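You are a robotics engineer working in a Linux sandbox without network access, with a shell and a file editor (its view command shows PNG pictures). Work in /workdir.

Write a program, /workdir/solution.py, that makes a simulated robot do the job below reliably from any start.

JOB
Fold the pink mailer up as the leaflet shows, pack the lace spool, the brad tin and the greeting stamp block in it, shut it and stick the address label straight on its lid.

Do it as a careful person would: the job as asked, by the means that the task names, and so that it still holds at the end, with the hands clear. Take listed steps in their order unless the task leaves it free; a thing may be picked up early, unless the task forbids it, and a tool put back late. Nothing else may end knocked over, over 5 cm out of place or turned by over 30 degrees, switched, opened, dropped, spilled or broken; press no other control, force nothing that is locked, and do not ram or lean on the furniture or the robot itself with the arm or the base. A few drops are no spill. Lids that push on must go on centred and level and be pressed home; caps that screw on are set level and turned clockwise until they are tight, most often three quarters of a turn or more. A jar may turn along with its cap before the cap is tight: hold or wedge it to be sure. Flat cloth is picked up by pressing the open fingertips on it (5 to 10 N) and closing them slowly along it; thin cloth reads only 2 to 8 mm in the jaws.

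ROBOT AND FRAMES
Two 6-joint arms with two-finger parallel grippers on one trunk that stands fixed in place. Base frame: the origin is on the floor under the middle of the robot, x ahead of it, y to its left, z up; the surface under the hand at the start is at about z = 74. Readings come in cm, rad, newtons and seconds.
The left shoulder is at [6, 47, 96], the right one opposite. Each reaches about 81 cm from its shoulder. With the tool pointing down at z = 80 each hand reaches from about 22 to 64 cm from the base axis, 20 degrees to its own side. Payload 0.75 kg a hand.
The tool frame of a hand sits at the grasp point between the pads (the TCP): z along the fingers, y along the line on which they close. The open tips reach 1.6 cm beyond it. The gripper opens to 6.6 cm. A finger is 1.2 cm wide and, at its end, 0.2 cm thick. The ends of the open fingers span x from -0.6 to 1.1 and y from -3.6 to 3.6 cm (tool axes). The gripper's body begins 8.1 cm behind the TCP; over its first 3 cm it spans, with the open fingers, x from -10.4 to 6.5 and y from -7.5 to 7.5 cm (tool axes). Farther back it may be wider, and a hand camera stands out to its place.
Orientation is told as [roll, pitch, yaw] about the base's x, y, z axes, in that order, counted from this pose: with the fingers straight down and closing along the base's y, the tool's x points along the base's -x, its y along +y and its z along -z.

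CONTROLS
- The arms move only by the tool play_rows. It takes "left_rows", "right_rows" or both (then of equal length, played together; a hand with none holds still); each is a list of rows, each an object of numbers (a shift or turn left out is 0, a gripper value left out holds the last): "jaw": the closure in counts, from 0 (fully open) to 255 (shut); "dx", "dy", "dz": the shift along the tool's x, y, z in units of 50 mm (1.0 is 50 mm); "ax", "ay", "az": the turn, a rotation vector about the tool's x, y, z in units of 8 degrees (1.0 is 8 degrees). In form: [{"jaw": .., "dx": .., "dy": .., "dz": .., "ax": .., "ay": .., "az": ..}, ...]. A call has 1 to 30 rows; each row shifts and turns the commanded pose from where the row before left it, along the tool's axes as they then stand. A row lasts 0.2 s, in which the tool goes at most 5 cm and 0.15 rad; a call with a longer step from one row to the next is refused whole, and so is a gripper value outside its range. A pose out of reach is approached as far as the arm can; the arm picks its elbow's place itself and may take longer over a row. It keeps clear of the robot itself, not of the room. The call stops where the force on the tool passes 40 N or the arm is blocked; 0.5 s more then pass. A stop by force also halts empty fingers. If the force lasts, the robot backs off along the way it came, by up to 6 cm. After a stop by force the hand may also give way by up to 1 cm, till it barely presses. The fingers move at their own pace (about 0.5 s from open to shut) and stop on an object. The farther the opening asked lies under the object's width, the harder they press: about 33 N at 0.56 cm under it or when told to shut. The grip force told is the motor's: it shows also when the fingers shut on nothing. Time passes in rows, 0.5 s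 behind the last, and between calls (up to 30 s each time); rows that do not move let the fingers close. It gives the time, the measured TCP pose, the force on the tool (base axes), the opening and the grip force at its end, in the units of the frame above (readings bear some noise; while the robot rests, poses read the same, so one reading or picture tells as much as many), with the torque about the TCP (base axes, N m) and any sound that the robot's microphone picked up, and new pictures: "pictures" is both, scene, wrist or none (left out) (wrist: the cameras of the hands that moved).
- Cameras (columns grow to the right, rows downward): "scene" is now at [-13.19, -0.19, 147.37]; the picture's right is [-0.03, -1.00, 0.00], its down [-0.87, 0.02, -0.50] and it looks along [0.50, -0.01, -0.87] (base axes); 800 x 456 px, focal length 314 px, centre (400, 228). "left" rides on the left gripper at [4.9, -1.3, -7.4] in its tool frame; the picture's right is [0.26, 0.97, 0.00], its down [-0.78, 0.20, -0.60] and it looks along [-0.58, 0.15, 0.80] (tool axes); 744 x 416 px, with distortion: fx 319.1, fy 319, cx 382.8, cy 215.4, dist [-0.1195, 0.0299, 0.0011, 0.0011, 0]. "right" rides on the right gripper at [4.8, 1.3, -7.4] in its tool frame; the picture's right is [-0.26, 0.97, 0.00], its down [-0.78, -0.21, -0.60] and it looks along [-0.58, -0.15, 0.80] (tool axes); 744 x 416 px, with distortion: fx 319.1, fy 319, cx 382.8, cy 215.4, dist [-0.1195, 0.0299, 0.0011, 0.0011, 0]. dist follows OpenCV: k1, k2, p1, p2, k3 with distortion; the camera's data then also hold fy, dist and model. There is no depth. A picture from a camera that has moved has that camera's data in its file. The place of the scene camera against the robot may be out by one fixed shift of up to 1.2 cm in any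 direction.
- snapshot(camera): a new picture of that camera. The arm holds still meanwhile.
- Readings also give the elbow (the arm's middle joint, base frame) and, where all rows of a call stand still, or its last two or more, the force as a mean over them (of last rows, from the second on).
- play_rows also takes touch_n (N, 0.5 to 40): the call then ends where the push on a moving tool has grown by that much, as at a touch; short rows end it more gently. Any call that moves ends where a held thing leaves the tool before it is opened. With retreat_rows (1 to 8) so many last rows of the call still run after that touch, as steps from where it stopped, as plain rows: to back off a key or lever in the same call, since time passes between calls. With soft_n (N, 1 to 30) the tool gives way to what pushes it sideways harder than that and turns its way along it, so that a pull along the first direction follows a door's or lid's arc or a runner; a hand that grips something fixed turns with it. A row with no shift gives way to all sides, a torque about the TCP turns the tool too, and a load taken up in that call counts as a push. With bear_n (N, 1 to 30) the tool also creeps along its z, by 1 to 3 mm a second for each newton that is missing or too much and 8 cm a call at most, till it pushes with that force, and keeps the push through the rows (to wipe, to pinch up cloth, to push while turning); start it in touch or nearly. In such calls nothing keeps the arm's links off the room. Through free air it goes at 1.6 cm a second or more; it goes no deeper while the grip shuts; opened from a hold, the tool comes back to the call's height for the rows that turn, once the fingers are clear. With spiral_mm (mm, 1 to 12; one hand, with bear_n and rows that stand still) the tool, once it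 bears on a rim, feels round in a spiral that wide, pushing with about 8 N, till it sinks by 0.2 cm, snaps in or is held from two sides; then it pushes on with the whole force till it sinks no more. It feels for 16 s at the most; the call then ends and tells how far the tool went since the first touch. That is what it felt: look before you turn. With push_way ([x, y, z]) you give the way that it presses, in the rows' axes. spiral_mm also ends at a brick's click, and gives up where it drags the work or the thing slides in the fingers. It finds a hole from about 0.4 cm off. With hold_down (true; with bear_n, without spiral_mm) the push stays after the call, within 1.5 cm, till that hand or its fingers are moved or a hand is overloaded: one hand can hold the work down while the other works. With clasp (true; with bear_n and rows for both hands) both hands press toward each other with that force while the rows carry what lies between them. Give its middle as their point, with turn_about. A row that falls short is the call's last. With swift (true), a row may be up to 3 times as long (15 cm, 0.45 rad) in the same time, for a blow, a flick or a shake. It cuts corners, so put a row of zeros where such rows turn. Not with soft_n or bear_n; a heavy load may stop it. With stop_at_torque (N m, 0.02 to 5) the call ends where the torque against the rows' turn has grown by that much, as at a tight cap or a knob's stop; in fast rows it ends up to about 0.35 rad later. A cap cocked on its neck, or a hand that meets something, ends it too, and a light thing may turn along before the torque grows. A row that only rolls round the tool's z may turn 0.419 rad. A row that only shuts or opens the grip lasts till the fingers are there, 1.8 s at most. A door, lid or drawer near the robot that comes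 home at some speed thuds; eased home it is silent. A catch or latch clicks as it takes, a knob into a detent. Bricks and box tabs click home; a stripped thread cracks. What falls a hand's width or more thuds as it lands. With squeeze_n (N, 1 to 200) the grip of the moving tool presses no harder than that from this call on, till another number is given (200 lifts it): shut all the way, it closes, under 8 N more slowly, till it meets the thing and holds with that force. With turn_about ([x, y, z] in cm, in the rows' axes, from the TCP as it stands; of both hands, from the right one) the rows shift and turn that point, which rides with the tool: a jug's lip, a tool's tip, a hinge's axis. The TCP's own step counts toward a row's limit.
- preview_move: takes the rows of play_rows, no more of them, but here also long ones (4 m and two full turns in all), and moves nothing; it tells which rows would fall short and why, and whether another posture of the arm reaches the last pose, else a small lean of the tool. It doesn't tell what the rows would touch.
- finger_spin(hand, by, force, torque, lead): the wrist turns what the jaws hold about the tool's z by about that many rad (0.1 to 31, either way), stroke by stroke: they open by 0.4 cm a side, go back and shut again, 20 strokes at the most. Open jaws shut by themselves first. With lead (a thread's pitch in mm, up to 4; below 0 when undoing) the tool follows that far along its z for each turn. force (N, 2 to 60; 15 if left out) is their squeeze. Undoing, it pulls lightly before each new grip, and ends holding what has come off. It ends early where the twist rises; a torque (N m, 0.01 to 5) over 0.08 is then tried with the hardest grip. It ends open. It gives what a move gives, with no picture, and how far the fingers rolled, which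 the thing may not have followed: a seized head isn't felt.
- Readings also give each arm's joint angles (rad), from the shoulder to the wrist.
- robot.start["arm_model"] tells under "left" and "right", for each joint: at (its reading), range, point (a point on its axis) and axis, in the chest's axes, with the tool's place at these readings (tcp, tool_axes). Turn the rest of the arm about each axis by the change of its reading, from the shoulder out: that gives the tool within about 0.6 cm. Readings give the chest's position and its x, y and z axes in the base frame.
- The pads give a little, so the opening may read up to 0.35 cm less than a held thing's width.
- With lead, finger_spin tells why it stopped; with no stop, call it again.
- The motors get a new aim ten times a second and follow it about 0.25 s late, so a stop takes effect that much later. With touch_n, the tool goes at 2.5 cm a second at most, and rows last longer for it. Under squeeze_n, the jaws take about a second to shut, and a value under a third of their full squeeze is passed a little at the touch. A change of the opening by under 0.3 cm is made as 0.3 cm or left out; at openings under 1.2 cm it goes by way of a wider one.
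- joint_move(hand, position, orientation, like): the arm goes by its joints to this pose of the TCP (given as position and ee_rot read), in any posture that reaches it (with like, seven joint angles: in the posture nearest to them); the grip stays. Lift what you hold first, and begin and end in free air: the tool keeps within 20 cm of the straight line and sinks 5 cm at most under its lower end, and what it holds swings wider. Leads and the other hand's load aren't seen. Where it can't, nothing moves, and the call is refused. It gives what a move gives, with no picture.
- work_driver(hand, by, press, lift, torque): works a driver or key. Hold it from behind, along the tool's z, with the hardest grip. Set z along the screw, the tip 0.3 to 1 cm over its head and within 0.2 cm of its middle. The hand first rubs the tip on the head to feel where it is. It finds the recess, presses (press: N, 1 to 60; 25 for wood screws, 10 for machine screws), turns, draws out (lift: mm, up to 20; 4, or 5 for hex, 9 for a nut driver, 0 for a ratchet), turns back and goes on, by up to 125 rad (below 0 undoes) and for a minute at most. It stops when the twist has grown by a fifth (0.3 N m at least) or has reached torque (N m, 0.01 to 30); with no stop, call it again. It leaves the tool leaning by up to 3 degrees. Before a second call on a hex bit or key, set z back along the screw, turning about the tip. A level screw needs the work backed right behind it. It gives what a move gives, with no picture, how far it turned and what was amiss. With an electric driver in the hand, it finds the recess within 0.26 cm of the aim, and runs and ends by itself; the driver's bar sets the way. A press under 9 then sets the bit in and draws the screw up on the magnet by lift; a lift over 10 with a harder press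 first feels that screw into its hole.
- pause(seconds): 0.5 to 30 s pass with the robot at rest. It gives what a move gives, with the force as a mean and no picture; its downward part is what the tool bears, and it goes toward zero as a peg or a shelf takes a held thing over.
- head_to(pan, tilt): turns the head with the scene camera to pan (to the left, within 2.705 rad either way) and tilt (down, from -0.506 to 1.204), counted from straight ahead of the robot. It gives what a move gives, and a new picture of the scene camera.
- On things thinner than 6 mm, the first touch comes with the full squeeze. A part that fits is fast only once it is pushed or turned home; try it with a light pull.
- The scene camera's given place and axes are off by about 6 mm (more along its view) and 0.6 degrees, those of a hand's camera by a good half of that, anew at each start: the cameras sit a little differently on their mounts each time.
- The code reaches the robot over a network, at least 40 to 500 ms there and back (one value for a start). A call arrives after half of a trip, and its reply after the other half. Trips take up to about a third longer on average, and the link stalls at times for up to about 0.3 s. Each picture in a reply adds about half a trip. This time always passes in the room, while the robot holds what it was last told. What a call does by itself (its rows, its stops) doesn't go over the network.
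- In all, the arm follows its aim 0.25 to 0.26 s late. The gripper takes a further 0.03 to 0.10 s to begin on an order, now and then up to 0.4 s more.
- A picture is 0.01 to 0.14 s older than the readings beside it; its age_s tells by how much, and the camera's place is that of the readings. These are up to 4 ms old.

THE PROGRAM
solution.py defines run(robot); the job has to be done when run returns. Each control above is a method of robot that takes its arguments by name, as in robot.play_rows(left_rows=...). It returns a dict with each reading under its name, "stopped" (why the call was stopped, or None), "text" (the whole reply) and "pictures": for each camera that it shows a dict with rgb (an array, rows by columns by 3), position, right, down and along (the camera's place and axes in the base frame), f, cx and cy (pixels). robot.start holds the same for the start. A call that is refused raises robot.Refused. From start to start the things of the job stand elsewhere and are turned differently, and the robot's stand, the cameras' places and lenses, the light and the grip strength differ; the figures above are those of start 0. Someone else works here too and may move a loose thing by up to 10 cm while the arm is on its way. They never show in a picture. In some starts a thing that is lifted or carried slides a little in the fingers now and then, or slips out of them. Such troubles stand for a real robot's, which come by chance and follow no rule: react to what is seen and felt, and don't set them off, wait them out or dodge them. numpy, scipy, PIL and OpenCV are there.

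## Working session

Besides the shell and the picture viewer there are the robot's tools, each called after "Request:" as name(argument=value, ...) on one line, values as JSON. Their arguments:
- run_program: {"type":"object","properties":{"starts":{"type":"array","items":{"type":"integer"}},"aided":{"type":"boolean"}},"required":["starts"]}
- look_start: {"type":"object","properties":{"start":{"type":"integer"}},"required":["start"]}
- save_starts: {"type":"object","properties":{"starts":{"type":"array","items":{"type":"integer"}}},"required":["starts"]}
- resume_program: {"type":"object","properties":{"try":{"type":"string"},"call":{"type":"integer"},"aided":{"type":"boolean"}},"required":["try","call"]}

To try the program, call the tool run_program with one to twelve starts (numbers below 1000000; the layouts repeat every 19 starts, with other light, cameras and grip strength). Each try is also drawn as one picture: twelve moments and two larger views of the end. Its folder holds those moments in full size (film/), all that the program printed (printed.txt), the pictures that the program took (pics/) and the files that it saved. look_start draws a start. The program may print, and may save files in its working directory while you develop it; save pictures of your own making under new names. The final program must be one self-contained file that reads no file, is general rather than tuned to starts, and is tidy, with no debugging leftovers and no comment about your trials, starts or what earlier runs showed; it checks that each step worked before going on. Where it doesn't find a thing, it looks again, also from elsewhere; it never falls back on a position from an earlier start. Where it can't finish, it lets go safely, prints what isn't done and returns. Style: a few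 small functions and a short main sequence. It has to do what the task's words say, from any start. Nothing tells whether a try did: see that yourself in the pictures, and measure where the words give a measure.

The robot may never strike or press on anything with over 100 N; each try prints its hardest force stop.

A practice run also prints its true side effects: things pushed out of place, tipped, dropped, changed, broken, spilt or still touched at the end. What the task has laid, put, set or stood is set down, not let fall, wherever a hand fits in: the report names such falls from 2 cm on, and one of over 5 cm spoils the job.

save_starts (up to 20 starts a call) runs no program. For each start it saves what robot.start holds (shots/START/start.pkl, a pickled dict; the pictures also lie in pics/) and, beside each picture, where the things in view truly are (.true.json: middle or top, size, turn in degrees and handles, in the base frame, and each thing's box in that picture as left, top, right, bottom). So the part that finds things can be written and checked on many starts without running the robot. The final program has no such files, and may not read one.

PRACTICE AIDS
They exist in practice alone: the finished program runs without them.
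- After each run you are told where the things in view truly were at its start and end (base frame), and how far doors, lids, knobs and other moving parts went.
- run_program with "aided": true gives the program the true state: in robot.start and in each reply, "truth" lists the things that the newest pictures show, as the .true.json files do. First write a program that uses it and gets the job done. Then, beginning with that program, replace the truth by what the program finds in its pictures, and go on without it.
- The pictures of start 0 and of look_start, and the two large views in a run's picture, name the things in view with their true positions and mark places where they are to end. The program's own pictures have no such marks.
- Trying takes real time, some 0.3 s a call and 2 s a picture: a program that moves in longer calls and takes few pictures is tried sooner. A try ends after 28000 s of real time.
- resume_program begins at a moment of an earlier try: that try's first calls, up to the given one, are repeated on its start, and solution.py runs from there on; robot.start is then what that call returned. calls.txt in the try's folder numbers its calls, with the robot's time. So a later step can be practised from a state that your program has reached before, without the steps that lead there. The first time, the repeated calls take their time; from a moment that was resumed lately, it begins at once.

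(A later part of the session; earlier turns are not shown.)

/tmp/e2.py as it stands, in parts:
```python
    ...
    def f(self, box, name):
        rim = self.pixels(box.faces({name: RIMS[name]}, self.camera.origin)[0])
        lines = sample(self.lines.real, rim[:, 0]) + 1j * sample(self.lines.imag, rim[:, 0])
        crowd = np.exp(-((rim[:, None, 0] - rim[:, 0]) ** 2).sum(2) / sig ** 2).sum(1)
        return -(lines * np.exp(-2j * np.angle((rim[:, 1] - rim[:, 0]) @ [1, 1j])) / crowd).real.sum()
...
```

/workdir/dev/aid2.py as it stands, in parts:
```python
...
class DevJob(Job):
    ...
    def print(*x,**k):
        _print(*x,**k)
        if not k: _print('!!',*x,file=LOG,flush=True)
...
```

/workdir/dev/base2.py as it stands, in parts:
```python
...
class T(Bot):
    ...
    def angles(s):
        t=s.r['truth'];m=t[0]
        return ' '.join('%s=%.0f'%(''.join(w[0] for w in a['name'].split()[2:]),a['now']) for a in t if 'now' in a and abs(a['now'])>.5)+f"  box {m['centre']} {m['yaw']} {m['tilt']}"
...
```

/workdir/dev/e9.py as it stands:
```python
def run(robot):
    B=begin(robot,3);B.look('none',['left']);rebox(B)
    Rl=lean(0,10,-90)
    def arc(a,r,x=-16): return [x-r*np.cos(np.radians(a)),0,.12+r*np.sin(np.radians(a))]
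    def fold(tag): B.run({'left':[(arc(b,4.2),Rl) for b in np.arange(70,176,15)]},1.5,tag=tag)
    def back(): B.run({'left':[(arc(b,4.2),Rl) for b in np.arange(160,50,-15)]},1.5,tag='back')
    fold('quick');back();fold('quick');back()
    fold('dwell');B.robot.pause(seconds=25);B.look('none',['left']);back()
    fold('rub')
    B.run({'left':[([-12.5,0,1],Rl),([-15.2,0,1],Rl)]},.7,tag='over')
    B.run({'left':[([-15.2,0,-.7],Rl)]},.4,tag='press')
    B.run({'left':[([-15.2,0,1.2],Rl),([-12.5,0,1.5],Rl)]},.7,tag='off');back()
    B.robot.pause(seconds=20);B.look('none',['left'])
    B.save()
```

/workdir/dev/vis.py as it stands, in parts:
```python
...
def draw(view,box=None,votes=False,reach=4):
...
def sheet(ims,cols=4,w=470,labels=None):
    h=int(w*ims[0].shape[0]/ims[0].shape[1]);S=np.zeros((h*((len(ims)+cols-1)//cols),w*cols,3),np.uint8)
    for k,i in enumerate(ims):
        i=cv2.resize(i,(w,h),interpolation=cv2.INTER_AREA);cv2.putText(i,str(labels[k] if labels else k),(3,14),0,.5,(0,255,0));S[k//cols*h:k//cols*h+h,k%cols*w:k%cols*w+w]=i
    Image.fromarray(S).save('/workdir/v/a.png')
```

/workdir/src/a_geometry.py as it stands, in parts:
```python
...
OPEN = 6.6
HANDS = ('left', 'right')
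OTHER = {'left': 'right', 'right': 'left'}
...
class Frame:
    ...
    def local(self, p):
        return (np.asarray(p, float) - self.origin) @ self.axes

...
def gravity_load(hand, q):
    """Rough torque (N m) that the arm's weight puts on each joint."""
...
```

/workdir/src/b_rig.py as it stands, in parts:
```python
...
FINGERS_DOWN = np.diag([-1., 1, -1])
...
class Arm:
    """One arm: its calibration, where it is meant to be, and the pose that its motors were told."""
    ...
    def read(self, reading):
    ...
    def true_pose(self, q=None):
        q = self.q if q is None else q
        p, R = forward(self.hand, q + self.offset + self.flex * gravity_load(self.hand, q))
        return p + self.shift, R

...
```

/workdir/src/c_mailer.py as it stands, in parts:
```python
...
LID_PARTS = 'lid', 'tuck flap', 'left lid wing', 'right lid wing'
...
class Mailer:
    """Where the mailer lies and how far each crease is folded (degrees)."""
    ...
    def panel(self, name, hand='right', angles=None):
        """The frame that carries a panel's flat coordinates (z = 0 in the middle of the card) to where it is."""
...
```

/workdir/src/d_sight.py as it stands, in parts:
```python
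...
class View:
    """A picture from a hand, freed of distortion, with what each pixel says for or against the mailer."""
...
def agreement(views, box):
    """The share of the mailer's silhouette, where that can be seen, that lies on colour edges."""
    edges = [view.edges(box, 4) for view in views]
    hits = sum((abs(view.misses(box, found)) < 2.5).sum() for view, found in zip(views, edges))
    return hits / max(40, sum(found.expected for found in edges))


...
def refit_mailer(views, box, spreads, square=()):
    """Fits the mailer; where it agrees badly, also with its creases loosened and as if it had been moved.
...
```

```bash
cd /workdir; ls dev; cat /tmp/e9.py
```

```text
aid.py
aid2.py
all.py
b.sh
base0.py
base1.py
base2.py
c.sh
cal.py
cam.py
dry.py
e10.py
e11.py
e2.py
e3.py
e4.py
e5.py
e6.py
e7.py
e8.py
e9.py
final_093.py
final_095.py
final_098.py
fit0.py
kin.py
loc.py
mk.sh
mk2.sh
mk3.sh
off.py
old_shovel.py
rec.py
s.sh
sheet.py
sim.py
sub.py
t1.py
t10.py
t2.py
t3.py
t4.py
t5.py
t6.py
t7.py
t8.py
t9.py
top.py
vis.py
exec(open('dev/vis.py').read())
ns=sys.argv[2:]
sheet([np.array(Image.open(glob.glob(f'runs/{sys.argv[1]}/pics/{n}_*.png')[0]).convert('RGB')) for n in ns],cols=3,w=480,labels=ns)
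```

```bash
cd /workdir && ls runs/102_start84/pics/*.png | tail -32 | xargs -n1 basename | tr '\n' ' '; cat runs/102_start84/pics/402_right.json; cat dev/vis.py; cat dev/mk3.sh; cat dev/aid2.py; python3 /tmp/e9.py 102_start84 410 411 413 417 429 441
```

```text
369_right.png 375_right.png 377_left.png 379_left.png 386_right.png 392_right.png 394_left.png 396_left.png 402_right.png 410_left.png 411_right.png 413_right.png 417_right.png 429_right.png 434_left.png 435_right.png 437_right.png 441_right.png 453_right.png 458_left.png 459_right.png 461_right.png 465_right.png 477_right.png 482_left.png 483_right.png 485_right.png 496_left.png 497_right.png 499_right.png 504_right.png 515_right.png {"position": [35.76, -30.29, 98.85], "right": [-0.9729, 0.2311, -0.0011], "down": [0.1191, 0.505, 0.8548], "along": [0.1981, 0.8316, -0.5189], "f": 319.1, "cx": 382.8, "cy": 215.4, "fy": 319.0, "dist": [-0.1195, 0.0299, 0.0011, 0.0011, 0], "model": "radial", "age_s": 0.042}import glob,pickle,time,sys
exec(''.join(open(f).read() for f in sorted(glob.glob('/workdir/src/[a-g]_*.py'))))
np.set_printoptions(precision=2,suppress=True,linewidth=170)
from PIL import Image
def short(n): return ''.join(w[0] for w in n.split())
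class Rec: pass
def looks(run,ns=None):
    """list of views with .n .box (estimate before) .truth .unsure .things"""
    out=[]
    for d in pickle.load(open(f'/workdir/runs/{run}/looks.pkl','rb')):
        if ns is not None and d['n'] not in ns: continue
        arms={}
        for h in HANDS: arms[h]=Arm.__new__(Arm);arms[h].__dict__=dict(d['arms'][h])
        pic=dict(d['pic']);pic['rgb']=cv2.imdecode(pic['rgb'],1)
        v=View(pic,arms[d['hand']],arms[OTHER[d['hand']]]);v.n=d['n'];v.hand=d['hand'];v.unsure=d['unsure'];v.things=d['things'];v.pic=pic;v.other=arms[OTHER[d['hand']]]
        v.box=Mailer(0,0,0);v.box.__dict__=pickle.loads(d['box'])
        T=d['ang'];v.truth=None
        if 'box' in T:
            v.truth=Mailer(*T['box'][:3]);v.truth.angles.update({n:a for n,a in T.items() if n!='box'})
        out.append(v)
    return out
def draw(view,box=None,votes=False,reach=4):
    im=view.rgb.copy();im[~view.clear]=im[~view.clear]*.6+(0,0,60)
    if votes: im=np.dstack([128+127*view.votes]*3)
    im=np.ascontiguousarray(im.astype(np.uint8))
    if box is not None:
        for f in box.faces(CORNERS,view.camera.origin): cv2.polylines(im,[np.int32(16*np.clip(view.pixels(f),-1e4,1e4))],True,(0,90,255),1,cv2.LINE_AA,4)
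        if reach:
            for p in view.edges(box,reach).pixels: cv2.circle(im,np.int32(16*p),24,(0,200,0),-1,cv2.LINE_AA,4)
    return im
def sheet(ims,cols=4,w=470,labels=None):
    h=int(w*ims[0].shape[0]/ims[0].shape[1]);S=np.zeros((h*((len(ims)+cols-1)//cols),w*cols,3),np.uint8)
    for k,i in enumerate(ims):
        i=cv2.resize(i,(w,h),interpolation=cv2.INTER_AREA);cv2.putText(i,str(labels[k] if labels else k),(3,14),0,.5,(0,255,0));S[k//cols*h:k//cols*h+h,k%cols*w:k%cols*w+w]=i
    Image.fromarray(S).save('/workdir/v/a.png')
# usage: sh dev/mk3.sh 'code for go(job)' [RUN CALL]
cd /workdir; cat src/[a-g]_*.py dev/aid2.py > solution.py
python3 - "$@" >> solution.py <<'EOP'
import sys,pickle,textwrap
a=sys.argv
if len(a)>2: print('N0=%s\nSTATE=%r'%(a[3],pickle.load(open(f'runs/{a[2]}/states.pkl','rb'))[int(a[3])]))
else: print('N0=0;STATE=None')
print(f'''
def go(job):
    L,R='left','right'
{textwrap.indent(a[1],'    ')}
def run(robot):
    job=DevJob(robot,STATE,N0)
    try: go(job)
    except Exception:
        import traceback;say(traceback.format_exc()[-900:])
    job.tap.save()
''')
EOP
python3 -c "compile(open('solution.py').read(),'s','exec')"


import pickle, os
np.set_printoptions(precision=2,suppress=True,linewidth=170)
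LOG=open('out.txt','w')
def say(*a): print(*a,file=LOG,flush=True)
def tidy(t):
    import re
    return re.sub(r'-0(?![.\d])','0',re.sub(r' +',' ',t).replace('[ ','[').replace('. ',' ').replace(' ]',']').replace('.]',']')).replace('travel.travel','tr')
def short(n): return ''.join(w[0] for w in n.split())
class Tap:
    """logs calls and stores the job's state after each"""
    def __init__(s,robot,n=0): s._r=robot;s.start=robot.start;s.Refused=robot.Refused;s.n=n;s.states={};s.job=None;s.log=[];s.last='';s.ang={};s.shown={};s.b0=0;s.things={}
    def see(s,r):
        out=''
        for t in r.get('truth',[]):
            n={'greeting stamp block':'stamp block','address label':'label'}.get(t['name'],t['name'])
            if n in('stamp block','brad tin','lace spool','label'):
                v=vec(*t['centre'][:2],t['centre'][2]-t['size'][2]/2,t['yaw'])
                if n not in s.things or abs(v-s.things[n])@[1,1,1,.05]>.25: out+=f" {n.split()[-1]}{v.round(1)}t{t['tilt']:.0f}"
                s.things[n]=v
        return out
    def keep(s):
        if s.job: s.states[s.n]=pickle.dumps(dict(arms={h:{**a.__dict__,'aim':tuple(a.aim)} for h,a in s.job.rig.arms.items()},box=s.job.box.__dict__,ang=s.ang,things=s.things,job={k:({h:tuple(a) for h,a in v.items()} if k=='taken_from' else v) for k,v in s.job.__dict__.items() if k not in('rig','box','tap','pinned')}))
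    def save(s):
        s.keep();pickle.dump(s.states,open('states.pkl','wb'));pickle.dump(s.log,open('log.pkl','wb'));pickle.dump(LOOKED,open('looks.pkl','wb'))
    def __getattr__(s,name):
        def f(**k):
            import traceback
            r=getattr(s._r,name)(**k);s.n+=1;job=s.job
            if name=='snapshot':
                s.shot=r;s.keep();return r
            st=[f.name for f in traceback.extract_stack()[:-1] if f.name not in('play','move','run','f','<module>','<lambda>','carry_out','go','_run_code')][-2:]
            out=f'{s.n} '+'.'.join(st)
            for h in HANDS:
                a=job.rig.arms[h];a.read(r)
                if h+'_rows' in k:
                    p,R=a.true_pose();F=job.box.frame(h)
                    out+=f' {h[0]} {F.local(p+R@[.25,0,1.6]).round(1)} e{((p-a.aim.p)@F.axes).round(1)} F{(a.force@F.axes).round(0)} w{a.gap:.1f}'+(f'/{r[h+"_finger_force"]:.0f}' if r.get(h+'_finger_force',0)>3 and a.gap>.3 else '')
            for t in r.get('truth',[]):
                if 'now' in t: s.ang[t['name'][12:]]=t['now']
                if t['name']=='pink mailer': s.ang['box']=[*t['centre'][:2],t['yaw'],t['tilt']]
            mv=s.see(r)
            an=' '.join(f'{short(n)}={v:.0f}' for n,v in s.ang.items() if n!='box' and abs(v-getattr(s,'shown',{}).get(n,0))>1.5)
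            s.shown={**getattr(s,'shown',{}),**{n:v for n,v in s.ang.items() if n!='box' and abs(v-getattr(s,'shown',{}).get(n,0))>1.5}}
            b=np.array(s.ang.get('box',[0]*4))
            if abs(b-getattr(s,'b0',0)).dot([1,1,.3,.3])>.4: an+=f' box{b.round(1)}';s.b0=b
            snd=[l for l in r['text'].split('\n') if 'sound' in l or 'hear' in l or 'click' in l or 'out of reach' in l]
            say(tidy(out),'|',tidy(an+mv),(r['stopped'] or '')[:80],*r.get('hits',[]),*snd)
            s.log.append(dict(r=r,n=s.n,ang=dict(s.ang),told={h:a.told for h,a in job.rig.arms.items()},hands=[h for h in HANDS if h+'_rows' in k]))
            if (r['stopped'] and 'left the tool' not in r['stopped']) or 'out of reach' in r['text']:
                for h in HANDS:
                    if h+'_rows' in k or r['stopped']: job.rig.arms[h].stop()
            s.keep();return r
        return f
LOOKED=[]
class DevJob(Job):
    def __init__(s,robot,state=None,n=0):
        s.tap=Tap(robot,n);Job.__init__(s,s.tap);s.tap.job=s;s.retries=0
        if state:
            st=pickle.loads(state);s.box.__dict__=st['box'];s.tap.ang=st['ang'];s.tap.things=st['things'];s.__dict__.update(st['job']);s.taken_from={h:Aim(*a) for h,a in s.taken_from.items()};s.holding=set(s.holding)
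            for h in HANDS: s.rig.arms[h].__dict__={**st['arms'][h],'aim':Aim(*st['arms'][h]['aim'])}
        s.tap.see(robot.start)
    def view(s,hand):
        v=Job.view(s,hand);pic=dict(s.tap.shot['pictures'][hand]);pic['rgb']=cv2.imencode('.jpg',pic['rgb'],[1,97])[1]
        LOOKED.append(dict(n=s.tap.n,hand=hand,pic=pic,arms={h:{**a.__dict__,'aim':None} for h,a in s.rig.arms.items()},box=pickle.dumps(s.box.__dict__),unsure=dict(s.unsure),ang=dict(s.tap.ang),things=dict(s.tap.things)))
        s.views=(getattr(s,'_v',[])+[v]);s._v=s.views;del s.views;return v
    def look(s,*a):
        s._v=[];big=[n for n,v in s.unsure.items() if v>3]
        try: return Job.look(s,*a)
        finally:
            T=s.tap.ang;e=''
            if 'box' in T: e=f"{(s.box.place-T['box'][:3]).round(1)} "+' '.join(f'{short(n)}={v:.0f}/{T.get(n,0):.0f}' for n,v in s.box.angles.items() if n in big or abs(v-T.get(n,0))>(1 if n=='back wall' else 8))
            else: e=f'{s.box.place.round(1)} '+' '.join(f'{short(n)}={s.box.angles[n]:.0f}' for n in big)
            say(f'  {s.tap.n} look',''.join(v.arm.hand[0] for v in s._v),f'a{agreement(s._v,s.box):.2f}',tidy(e));s._v=[]
    def glance(s,hand,name,near,span):
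        r=Job.glance(s,hand,name,near,span);s._v=[]
        say(f'  {s.tap.n} glance',name,r and tidy(str((s.things[name]-s.tap.things.get(name,0)).round(1))));return r
    def note(s,*a): say('  note',*a)
_keep=Tap.keep
def keep(s):
    v=s.job.__dict__.pop('_v',[]) if s.job else [];_keep(s)
    if s.job: s.job._v=v
Tap.keep=keep
def fine(job,n=5):
    """splits moves into short calls, for the log"""
    play=job.rig.play
    def p(paths,**k):
        if k.get('free') or len(paths)>1: return play(paths,**k)
        (h,P),=paths.items();return all([play({h:P[i:i+n]},**k) for i in range(0,len(P),n)])
    job.rig.play=p
_print=print
def steps(job,a=0,b=99):
    global print
    def print(*x,**k):
        _print(*x,**k)
        if not k: _print('!!',*x,file=LOG,flush=True)
    for k,step in list(enumerate(STEPS))[a:b]:
        job.tap.keep();say(f'== {k} {step[0]} from call {job.tap.n}')
        if not carry_out(job,*step): print('NOT DONE',step[0]);return
    say(f'== end at call {job.tap.n}')
_see_label=see_label
def see_label(*a):
    r=_see_label(*a);say('  note',r);return r
```

View /workdir/v/a.png

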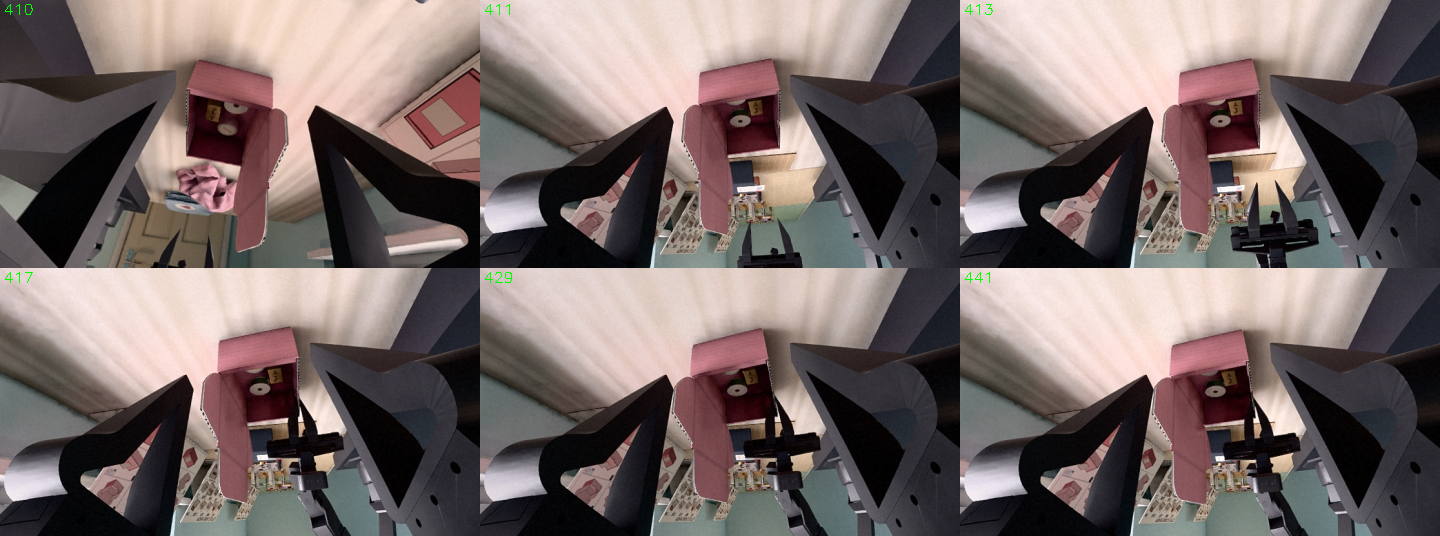

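```bash
cd /workdir && ls runs/103_start84/pics runs/103_start84; python3 - <<'E'
exec(open('dev/vis.py').read())
fs=sorted(glob.glob('runs/103_start84/pics/*.png'))[-4:]
print(fs)
sheet([np.array(Image.open(f).convert('RGB')) for f in fs],cols=2,w=700,labels=[f[-13:] for f in fs])
E
```

```text
runs/103_start84:
calls.txt
film
film.png
pics
printed.txt
solution.py

runs/103_start84/pics:
422_right.json
422_right.png
422_scene.json
422_scene.png
423_right.json
423_right.png
423_scene.json
423_scene.png
['runs/103_start84/pics/422_right.png', 'runs/103_start84/pics/422_scene.png', 'runs/103_start84/pics/423_right.png', 'runs/103_start84/pics/423_scene.png']
```

View /workdir/v/a.png

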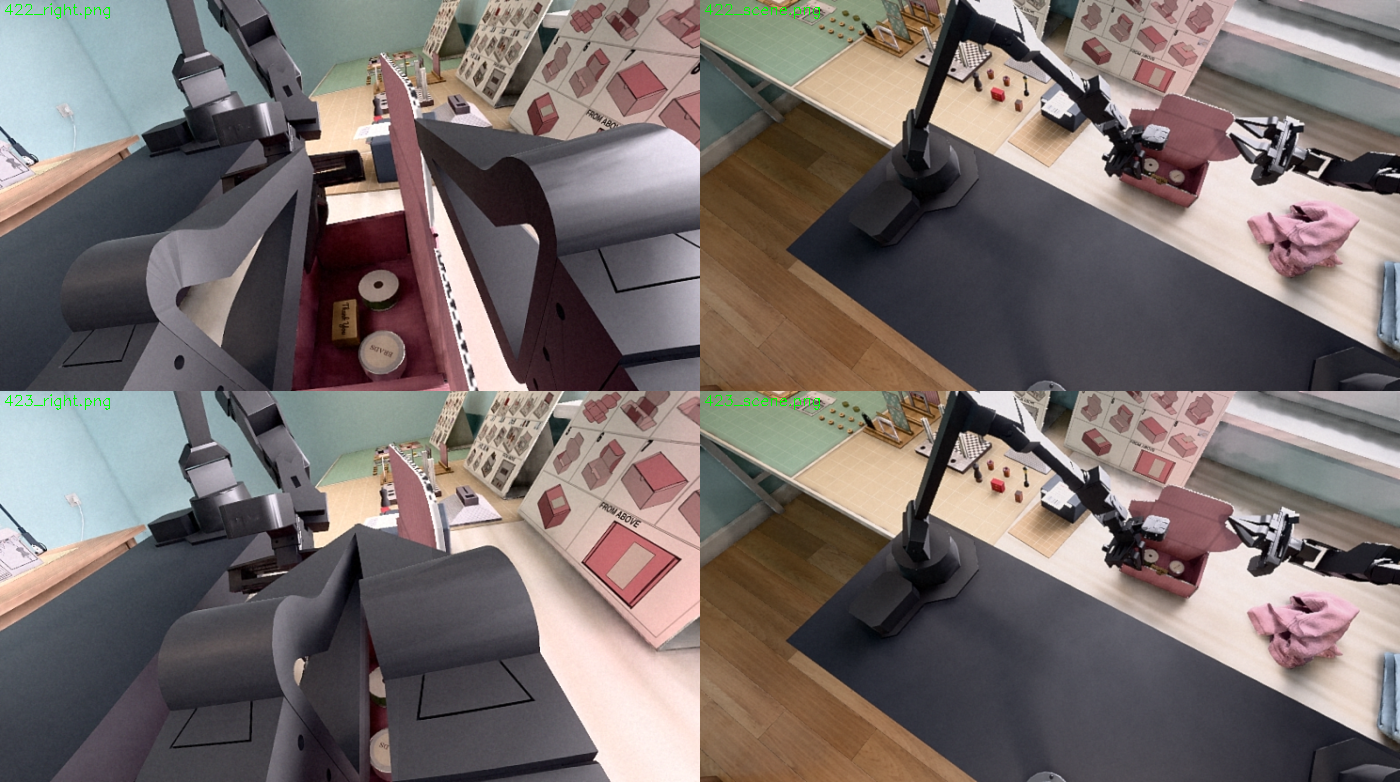

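```bash
cd /workdir && cat > dev/re.py <<'E'
exec(open('/workdir/dev/vis.py').read())
import json,os
def pic_of(f):
    p=json.load(open(f[:-4]+'.json'));p={k:(np.array(v) if isinstance(v,list) else v) for k,v in p.items()};p['rgb']=np.array(Image.open(f).convert('RGB'));return p
MOUNT={}
for h,rd in(('left',([33.37,33.57,108.3],[.007,.011,0.])),('right',([35.14,-2.17,99.9],[-.014,.011,.005]))):
    p=pic_of(f'/workdir/start0/pics/000_{h}.png');R=Rotation.from_euler('xyz',rd[1]).as_matrix()@FINGERS_DOWN
    MOUNT[h]=R.T@(p['position']-rd[0]),R.T@np.column_stack([p[k] for k in('right','down','along')])
def reading(h,p,gap=OPEN):
    R=np.column_stack([p[k] for k in('right','down','along')])@MOUNT[h][1].T;R=Rotation.from_matrix(R).as_matrix()
    return {h+'_position':p['position']-R@MOUNT[h][0],h+'_ee_rot':Rotation.from_matrix(R@FINGERS_DOWN).as_euler('xyz'),h+'_ft_force':[0,0,0],h+'_gripper_width':gap,h+'_joint angles':np.zeros(7)}
class Run:
    def __init__(s,run):
        s.files=sorted(f for f in glob.glob(f'/workdir/runs/{run}/pics/*.png') if 'scene' not in f)
        s.arms={h:Arm(h,reading(h,pic_of([f for f in s.files if h in f][0]))) for h in HANDS}
    def view(s,f,gap=OPEN):
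        if isinstance(f,int): f,=[x for x in s.files if os.path.basename(x).startswith('%03d_'%f)]
        h='left' if 'left' in f else 'right';p=pic_of(f);s.arms[h].read(reading(h,p,gap));return View(p,s.arms[h],s.arms[OTHER[h]])
    def calibrate(s):
        fs=[f for f in s.files if not os.path.basename(f).startswith('000')][:16]
        for f in fs[:2]: s.view(f)
        vs=[]
        for k,f in enumerate(fs):
            if k==9: s.view(fs[0])
            vs.append(s.view(f))
        s.blank=calibrate(list(s.arms.values()),vs,Mailer(30.1,-6,-90));s.vs=vs;return s.blank
def packed(x,y,yaw):
    b=Mailer(x,y,yaw)
    for n in b.angles:
        if n not in LID_PARTS: b.angles[n]=90.
    return b
E
cat > /tmp/r1.py <<'E'
exec(open('/workdir/dev/re.py').read())
r=Run('102_start84');print([os.path.basename(f)[:5] for f in r.files[:20]])
b=r.calibrate();print(b.place)
for h,a in r.arms.items(): print(h,np.degrees(a.offset),np.degrees(a.flex),a.mount,a.shift)
box=packed(39.3,.6,-86)
ims=[]
vs=[r.view(410),r.view(411)]
f=refit_mailer(vs,box,{'back wall':3});print(f.place,f.angles['back wall'],agreement(vs,f))
r.arms['left'].read(reading('left',pic_of(r.files[2])))
v=r.view(417);f=refit_mailer([v],f,{'back wall':3});print(f.place,f.angles['back wall'],agreement([v],f));ims.append(draw(v,f))
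v=r.view('/workdir/runs/103_start84/pics/422_right.png',4);ims.append(draw(v,f))
p,R=r.arms['right'].true_pose();print(p,f.panel('tuck flap').local(p+R@[.25,0,1.6]),np.degrees(r.arms['right'].q),gravity_load('right',r.arms['right'].q))
for v in r.vs[9:]: print(np.degrees(v.q),gravity_load('right',v.q))
sheet(ims,2,800)
E
python3 /tmp/r1.py
```

```text
['000_l', '000_r', '009_l', '010_r', '012_l', '015_l', '018_l', '020_l', '023_l', '025_l', '028_l', '032_r', '034_r', '037_r', '039_r', '042_r', '044_r', '047_r', '051_l', '054_l']
[  25.81   -1.08 -110.44]
left [ 0.38 -0.37  0.59 -0.52  0.27 -2.19] [-0.    0.05 -0.03 -0.32  0.23 -0.  ] [-0.58  0.23  0.07 -0.    0.    0.  ] [-0.01 -0.07 -0.05]
right [-1.84 -0.62  0.52  3.93  1.87 -3.88] [ 0.    0.06  0.   -0.3  -0.09  0.  ] [ 0.01 -0.06 -0.97  0.   -0.   -0.  ] [ 0.01  0.07 -0.01]
[ 38.25   0.16 -89.94] 89.36315890382389 0.9072512647554806
[ 38.27   0.02 -90.07] 89.21246709977605 0.9090909090909091
[42.87 -8.33 95.31] [ 6.76 27.15  1.38] [ 28.51  35.81 103.79 108.59  74.97  37.58] [ 0.    7.06  2.67 -0.42 -0.56 -0.  ]
[ 33.67  20.73 101.88  25.88  57.53 -97.16] [ 0.    6.3   3.13 -0.22 -0.03 -0.  ]
[  47.89   25.79   85.12   -0.86   55.04 -109.38] [ 0.    7.22  3.61  0.01  0.17 -0.  ]
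[ 57.55  -0.56 131.65 -14.52  22.41  24.4 ] [ 0.    4.2   3.09  0.05  0.3  -0.  ]
[ 48.66  -9.27 120.72  21.28  51.13  37.87] [ 0.    3.85  3.65 -0.19  0.18 -0.  ]
[ 73.29  18.22 101.13 -22.19  47.49 123.25] [ 0.    6.34  3.39  0.17  0.13 -0.  ]
[ 36.95   7.33 119.4   56.35  39.82  64.22] [ 0.    5.14  3.23 -0.3  -0.03  0.  ]
[ 21.52  21.72 104.82  43.34  61.82  -6.56] [ 0.    6.22  2.95 -0.34 -0.18  0.  ]
```

View /workdir/v/a.png

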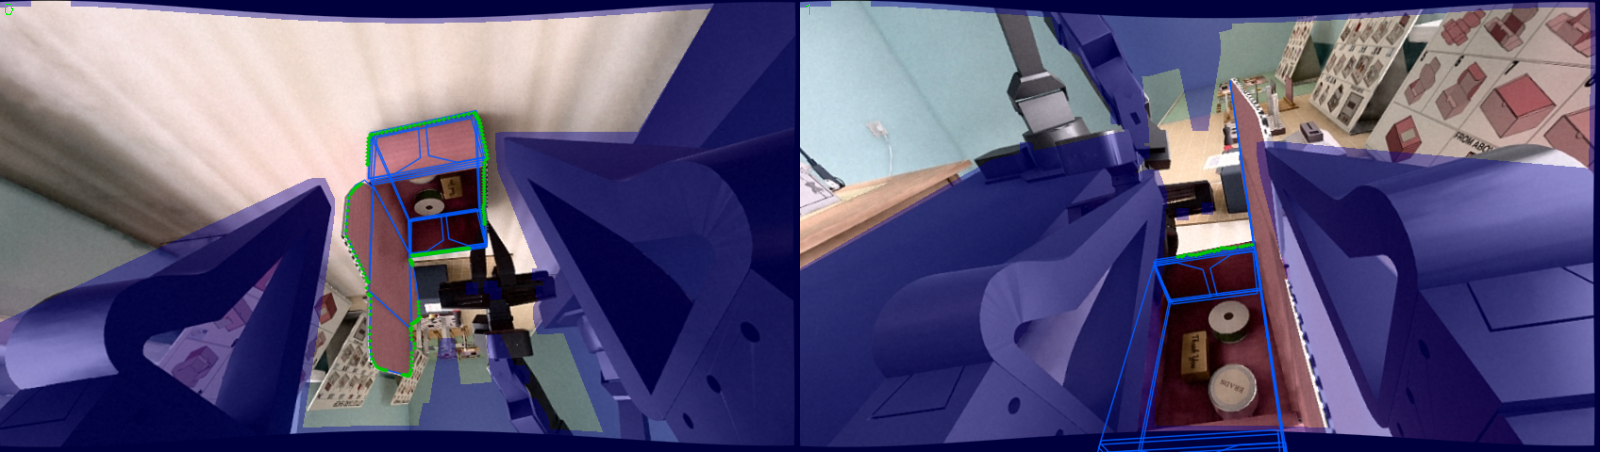

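```bash
cd /workdir && sh dev/mk3.sh 'steps(job,0,14)
job.tap.keep();say("bias",[np.degrees(a.bias) for a in job.rig.arms.values()])
job.height=15;job.park(*HANDS);place_box(job);hold_front(job,L);job.look();job.height=22
say(job.box.place,job.box.angles)
at=lambda u:job.box.panel("tuck flap",R).aim((u,TUCK_Y+3,0),(-1,0,0),(0,1,0),4)
a=job.rig.arms[R]
job.travel(R,at(13));say(np.degrees(a.q),np.degrees(a.q_aim),np.degrees(a.bias),a.way,a.exact,a.told[0],a.pose[0]);job.view(R)
job.rig.move(R,at(9));say(np.degrees(a.q),np.degrees(a.q_aim),np.degrees(a.bias),a.way,a.exact,a.told[0],a.pose[0]);job.view(R)
job.rig.move(R,at(5.6));say(np.degrees(a.q),np.degrees(a.q_aim),np.degrees(a.bias),a.way,a.exact,a.told[0],a.pose[0]);job.view(R)'; cat src/e_pack.py src/d_things.py src/e_tag.py
```

```text
# ---------------------------------------------------------------- packing

Item = namedtuple('Item', 'size berth lean')
ITEMS = {'stamp block': Item((4.4, 2.4, 1.7), (0, -2.1), 5),
         'brad tin': Item((4, 4, 1.7), (3.5, 1.4), 19),
         'lace spool': Item((4.2, 4.2, 1.7), (-3.5, 1.4), 19)}
LABEL_SIZE = 6, 8.5
GRIP_HEIGHT = .45


def clearance(points, blocks):
    """The distance between some points and the nearest of some blocks (frame, middle, size)."""
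    beyond = [abs(frame.local(points) - middle) - np.divide(size, 2) for frame, middle, size in blocks]
    return min((np.linalg.norm(np.maximum(b, 0), axis=1) + np.minimum(b.max(1), 0)).min() for b in beyond)


def obstacles(job, but):
    """The robot's deck, the feeder with its label, the mailer's panels, and the things to be packed."""
    feeder = level(job.things['label'])
    return [(BASE, (-2, 0, 78), (40, 200, 10.6)), (feeder, (0, 4.05, -4), (12, 11.8, 8)), (feeder, (0, 0, 0), (*LABEL_SIZE, .4)),
            *((job.box.panel(name), (*(c.min(0) + c.max(0)) / 2, 0), (*np.ptp(c, axis=0), CARD))
              for name, c in CORNERS.items() if name != 'base'),
            *((level(job.things[name]), (0, 0, .85), ITEMS[name].size) for name in ITEMS if name != but and name in job.things)]


def item_grip(place, lean, gap=0):
    return level(place).aim((0, 0, GRIP_HEIGHT), down(y=lean), (0, 1, 0), gap)


def way_out(aim):
    """The way from a grip: straight up at first, then slanting as the hand leans, then up again."""
    over = shifted(aim, z=3)
    return aim, over, drawn_back(over, 4.5), shifted(drawn_back(over, 4.5), z=4)


def room(job, name, aim):
    """The least distance from other things that the hand keeps on its way to a grip, and what it takes on the way back."""
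    size, way = ITEMS[name].size, [stop.p for stop in way_out(aim)]
    hand = np.vstack([*hand_parts(aim.gap), *hand_parts(size[0])[:2]]) @ aim.R.T
    thing = level(job.things[name]).point(np.mgrid[-.4:.4:3j, -.4:.4:3j, 0:1:2j].reshape(3, -1).T * size) - aim.p
    stops = np.vstack([np.linspace(a, b, 4, endpoint=False) for a, b in zip(way, way[1:])])
    return clearance((stops[:, None] + np.vstack([hand, thing])).reshape(-1, 3), obstacles(job, name))


def best_grip(job, hand, name):
    """The spin and lean for taking a thing: as it is to be set down if that leaves the hand room, else leaning more."""
    (*place, yaw), arm = job.things[name], job.rig.arms[hand]
    (width, depth, _), _, usual = ITEMS[name]
    choices = []
    for lean in usual + vec(0, 15, -15, 30, -30):
        for spin in range(0, 360, 20 if depth == width else 180) if abs(lean) < 36 else ():
            aim = item_grip((*place, yaw + spin), lean, width + 2)
            if all(arm.joints(stop) is not None for stop in way_out(aim)[::3]):
                choices.append((min(room(job, name, aim), 1.3) - .1 * abs(arm.joints(aim)[5]), yaw + spin, lean))
        if choices and max(choices)[0] > .7:
            break
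    require(choices, f'the {name} is out of reach')
    return max(choices)[1:]


def holds(job, hand, name):
    return abs(job.rig.arms[hand].gap - ITEMS[name].size[0] + .1) < .6


def pick(job, hand, name):
    """Looks at a thing once more from just above, takes it by its sides and lifts it. Gives the lean of the grip."""
    (width, depth, _), (spin, lean), known = ITEMS[name].size, best_grip(job, hand, name), job.things[name]
    job.travel(hand, way_out(item_grip((*known[:3], spin), lean, OPEN))[2])
    if job.glance(hand, name, known, 2) and width != depth:
        spin += wrap(job.things[name][3] - known[3], 180)
    aim, over, *_ = way_out(item_grip((*job.things[name][:3], spin), lean, width + 2))
    job.rig.move(hand, over, free=True)
    require(job.rig.move(hand, aim, step=.5, touch_n=25), f'the fingers do not get round the {name}')
    job.rig.grip(hand, 0, squeeze=15)
    require(holds(job, hand, name), f'the fingers missed the {name}')
    job.taken_from[hand] = job.rig.arms[hand].aim
    job.rig.move(hand, *way_out(job.taken_from[hand])[1:])
    return lean


def stow(job, hand, name, lean):
    """Sets the thing in the hand down on its place in the box, edge first if it was taken with an unusual lean."""
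    floor, ((width, depth, _), berth, usual) = job.box.frame(), ITEMS[name]
    dip = depth / 2 * abs(sin(lean - usual))

    def at(x, y, z, gap=0):
        return item_grip((*floor.point((x, y, z + dip)), job.box.place[2]), usual, gap)
    gate = SIGN[hand] * 26, -2, 12
    job.travel(hand, at(*gate))
    if holds(job, hand, name):
        job.watch()
    for z, step in (9, 1.5), (1.2, 1.5), (.1, .3):
        if holds(job, hand, name):
            job.rig.move(hand, at(*berth, z), step=step)
    held = holds(job, hand, name)
    del job.taken_from[hand]
    job.rig.grip(hand, width + 1)
    job.rig.move(hand, raised(hand, job.rig.arms[hand].aim, 9), at(*gate, width + 1))
    require(held, f'the {name} has slipped from the fingers')
    job.things[name] = vec(*floor.point((*berth, CARD)), job.box.place[2])


def lies_in_box(job, hand, name):
    """Looks whether a thing that got away has landed in the box."""
    floor = job.box.frame().point((0, 0, CARD))
    job.travel(hand, viewpoint(level((*floor, 0)), (0, 20 * SIGN[hand]), (0, 1, 0), 25))
    return job.glance(hand, name, floor, 7)


# ---------------------------------------------------------------- seeing the small things

def ring(radius, n=12):
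    return radius * np.exp(2j * np.pi * np.arange(n) / n)


def patch(width, *rows):
    return (np.linspace(-width / 2, width / 2, 15)[:, None] + 1j * vec(*rows)).ravel()


def oblong(width, depth):
    return np.array([complex(x * width, y * depth) / 2 for x, y in ((1, -1), (1, 1), (-1, 1), (-1, -1))])


Look = namedtuple('Look', 'bottom height outline yaws ink plain contrast')
LOOKS = {'lace spool': Look(74.5, 1.7, ring(2.1, 40), [0], ring(.25), ring(1.2), (.45, 9)),
         'brad tin': Look(74.5, 1.7, ring(1.95, 40), [0], ring(.25), ring(1.45), (-.03, .3)),
         'stamp block': Look(74.5, 1.7, oblong(4.4, 2.4), range(0, 180, 6), patch(3.2, -.2, 0, .2), patch(3.6, -.9, .9), (.2, 9)),
         'label': Look(82, 0, oblong(6, 8.5), range(0, 360, 4), patch(3.8, -2.9, -2.2), patch(3.8, -1.3, 2.6), (.12, 9))}


def spot(view, name, ground, span, least=.68):
    """Looks for the top of a thing within span cm of the origin of a frame that it lies in. Gives (x, y, yaw) there, or None."""
    look, half = LOOKS[name], span + 6.5
    x, y = np.mgrid[-half:half:.1, -half:half:.1]
    pixels = np.float32(view.pixels(ground.point(np.dstack([x, y, 0 * x + look.height]))))
    flat, clear = cv2.remap(view.rgb, pixels, None, cv2.INTER_LINEAR), sample(view.clear, pixels) > .5
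    light, slope = cv2.GaussianBlur(np.log(flat + 10), (0, 0), 1).mean(2), -squared_slope(flat, 1).conj() * clear
    rim, onward = (along_outline(np.column_stack([look.outline.real, look.outline.imag]), .35) @ [1, 1j]).T
    normals = -np.exp(-2j * np.angle(onward - rim))

    def under(image, points):
        at = (points + half * (1 + 1j)) * 10 + .5 + .5j
        return image[at.real.astype(int), at.imag.astype(int)]

    def shade(points):
        return np.average(under(light, points), 1, under(clear, points) + 1e-6)

    def best(centre, reach, step, yaws, softness):
        edges, trials = slope / (abs(slope) + softness ** 2), []
        places = centre + np.mgrid[-reach:reach:step, -reach:reach:step].reshape(2, -1).T @ [[1], [1j]]
        for yaw in yaws:
            spin = np.exp(1j * np.radians(yaw))
            contrast = shade(places + look.plain * spin) - shade(places + look.ink * spin)
            score = (under(edges, places + rim * spin) @ normals / spin ** 2).real / len(rim)
            score -= 3 * abs(contrast - np.clip(contrast, *look.contrast))
            trials.append((score.max(), places[score.argmax(), 0], yaw))
        return max(trials, key=lambda trial: trial[0])
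    _, centre, yaw = best(0, span, .2, look.yaws, .04)
    _, centre, yaw = best(centre, .3, .04, yaw + np.arange(-4, 4.1, .5) * (len(look.yaws) > 1), .12)
    return vec(centre.real, centre.imag, yaw) if best(centre, .05, .05, [yaw], .03)[0] > least else None


# ---------------------------------------------------------------- the label

BITE, PITCH, LID_TOP = 1.3, 42, 6.45


def label_grip(frame, gap=0, y=0, z=0):
    """The aim for fingers that hold the near end of a label by its faces."""
    return frame.aim((0, y + BITE - LABEL_SIZE[1] / 2, z), (0, cos(PITCH), -sin(PITCH)), (-1, 0, 0), gap)


def label_place(box):
    """Where the leaflet shows the label on the lid."""
    return level((*box.frame().point((2, 0, LID_TOP)), box.place[2]))


def take_label(job, hand):
    """Pinches the end that overhangs the feeder and peels the label off."""
    label = level(job.things['label'])
    job.travel(hand, drawn_back(label_grip(label, 3, z=.2), 3.5))
    job.rig.move(hand, label_grip(label, 3, z=.2), step=.6)
    job.rig.move(hand, *(label_grip(label, 3 - 3 * t, z=.2 + .6 * t) for t in np.linspace(.2, 1, 5)))
    job.rig.grip(hand, 0)
    peeled = label_grip(label, y=-1, z=2.5)
    job.rig.move(hand, peeled, raised(hand, peeled, 15), step=.5)
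    require(not job.glance(hand, 'label', job.things['label'], 1), 'the label has stayed on the feeder')
    job.taken_from[hand] = label_grip(label, z=.8)
    job.holding.add(hand)


def presser(job, x, y, z=0):
    return label_place(job.box).aim((x, y, z), down(x=-25, y=-10), (1, 0, 0), 0)


def press_label(job, hand, x, y):
    touch = presser(job, x, y)
    job.rig.move(hand, shifted(touch, z=1.5), touch, pushing(hand, touch, vec(0, 0, -7)), step=.6)


def see_label(job, hand, frame):
    """Where the label lies in a frame over the box (x, y, yaw), as a hand sees it from above."""
    for lean, camera in ((-15, 0), (0, 1, 0)), ((-18, -5), (1, 0, 0)):
        job.travel(hand, viewpoint(level((*frame.origin, job.box.place[2])), lean, camera, 14))
        seen = spot(job.view(hand), 'label', frame, 2.5, least=.55)
        if seen is not None:
            return vec(*seen[:2], wrap(seen[2], 360))
    raise Failed('the label is not where it should be')


def lay_label(job, hand):
    """Sets the far end of the label on the lid, lowers the rest, and lets go while the other hand holds it down."""
    other, free, hang = OTHER[hand], LABEL_SIZE[1] - BITE, PITCH + 3
    lid = label_place(job.box)

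    def at(angle, z=0., back=0., gap=0):
        radius = np.interp(angle, (8, hang), (free - .3, free))
        return label_grip(lid, gap, free - radius * cos(angle) - back, radius * sin(angle) + z)
    job.travel(hand, at(hang, z=2))
    job.watch()
    middle = lid.point(vec(0, 1 - cos(hang), sin(hang)) * LABEL_SIZE[1] / 2 + (0, 0, 2))
    x, _, yaw = see_label(job, other, Frame(middle, lid.axes @ turn((-np.radians(hang), 0, 0))))
    axes = lid.axes @ rot_z(-np.radians(yaw))
    lid = Frame(lid.origin - axes @ vec(x, 0, 0), axes)
    job.travel(other, presser(job, 7, 3, 6))
    job.rig.move(hand, at(hang, z=2), *map(at, np.linspace(hang, 8, 10)), step=.5)
    press_label(job, other, 0, 2.8)
    job.rig.grip(hand, 1)
    job.holding.clear()
    del job.taken_from[hand]
    job.rig.move(hand, at(8, .5, 3, 1), step=.5)
    job.rig.move(hand, at(8, 8, 3, 1))
    unpin(job, other)


def rub_label(job, hand):
    """Presses the label on all over."""
    for x, y in ((0, .5), (0, -2.7), (2, -3.2), (-2, -3.2), (-2, 0), (2, 0), (2, 3.2), (-2, 3.2)):
        press_label(job, hand, x, y)
        job.rig.move(hand, presser(job, x, y), presser(job, x, y, 1.5), step=.8)
```

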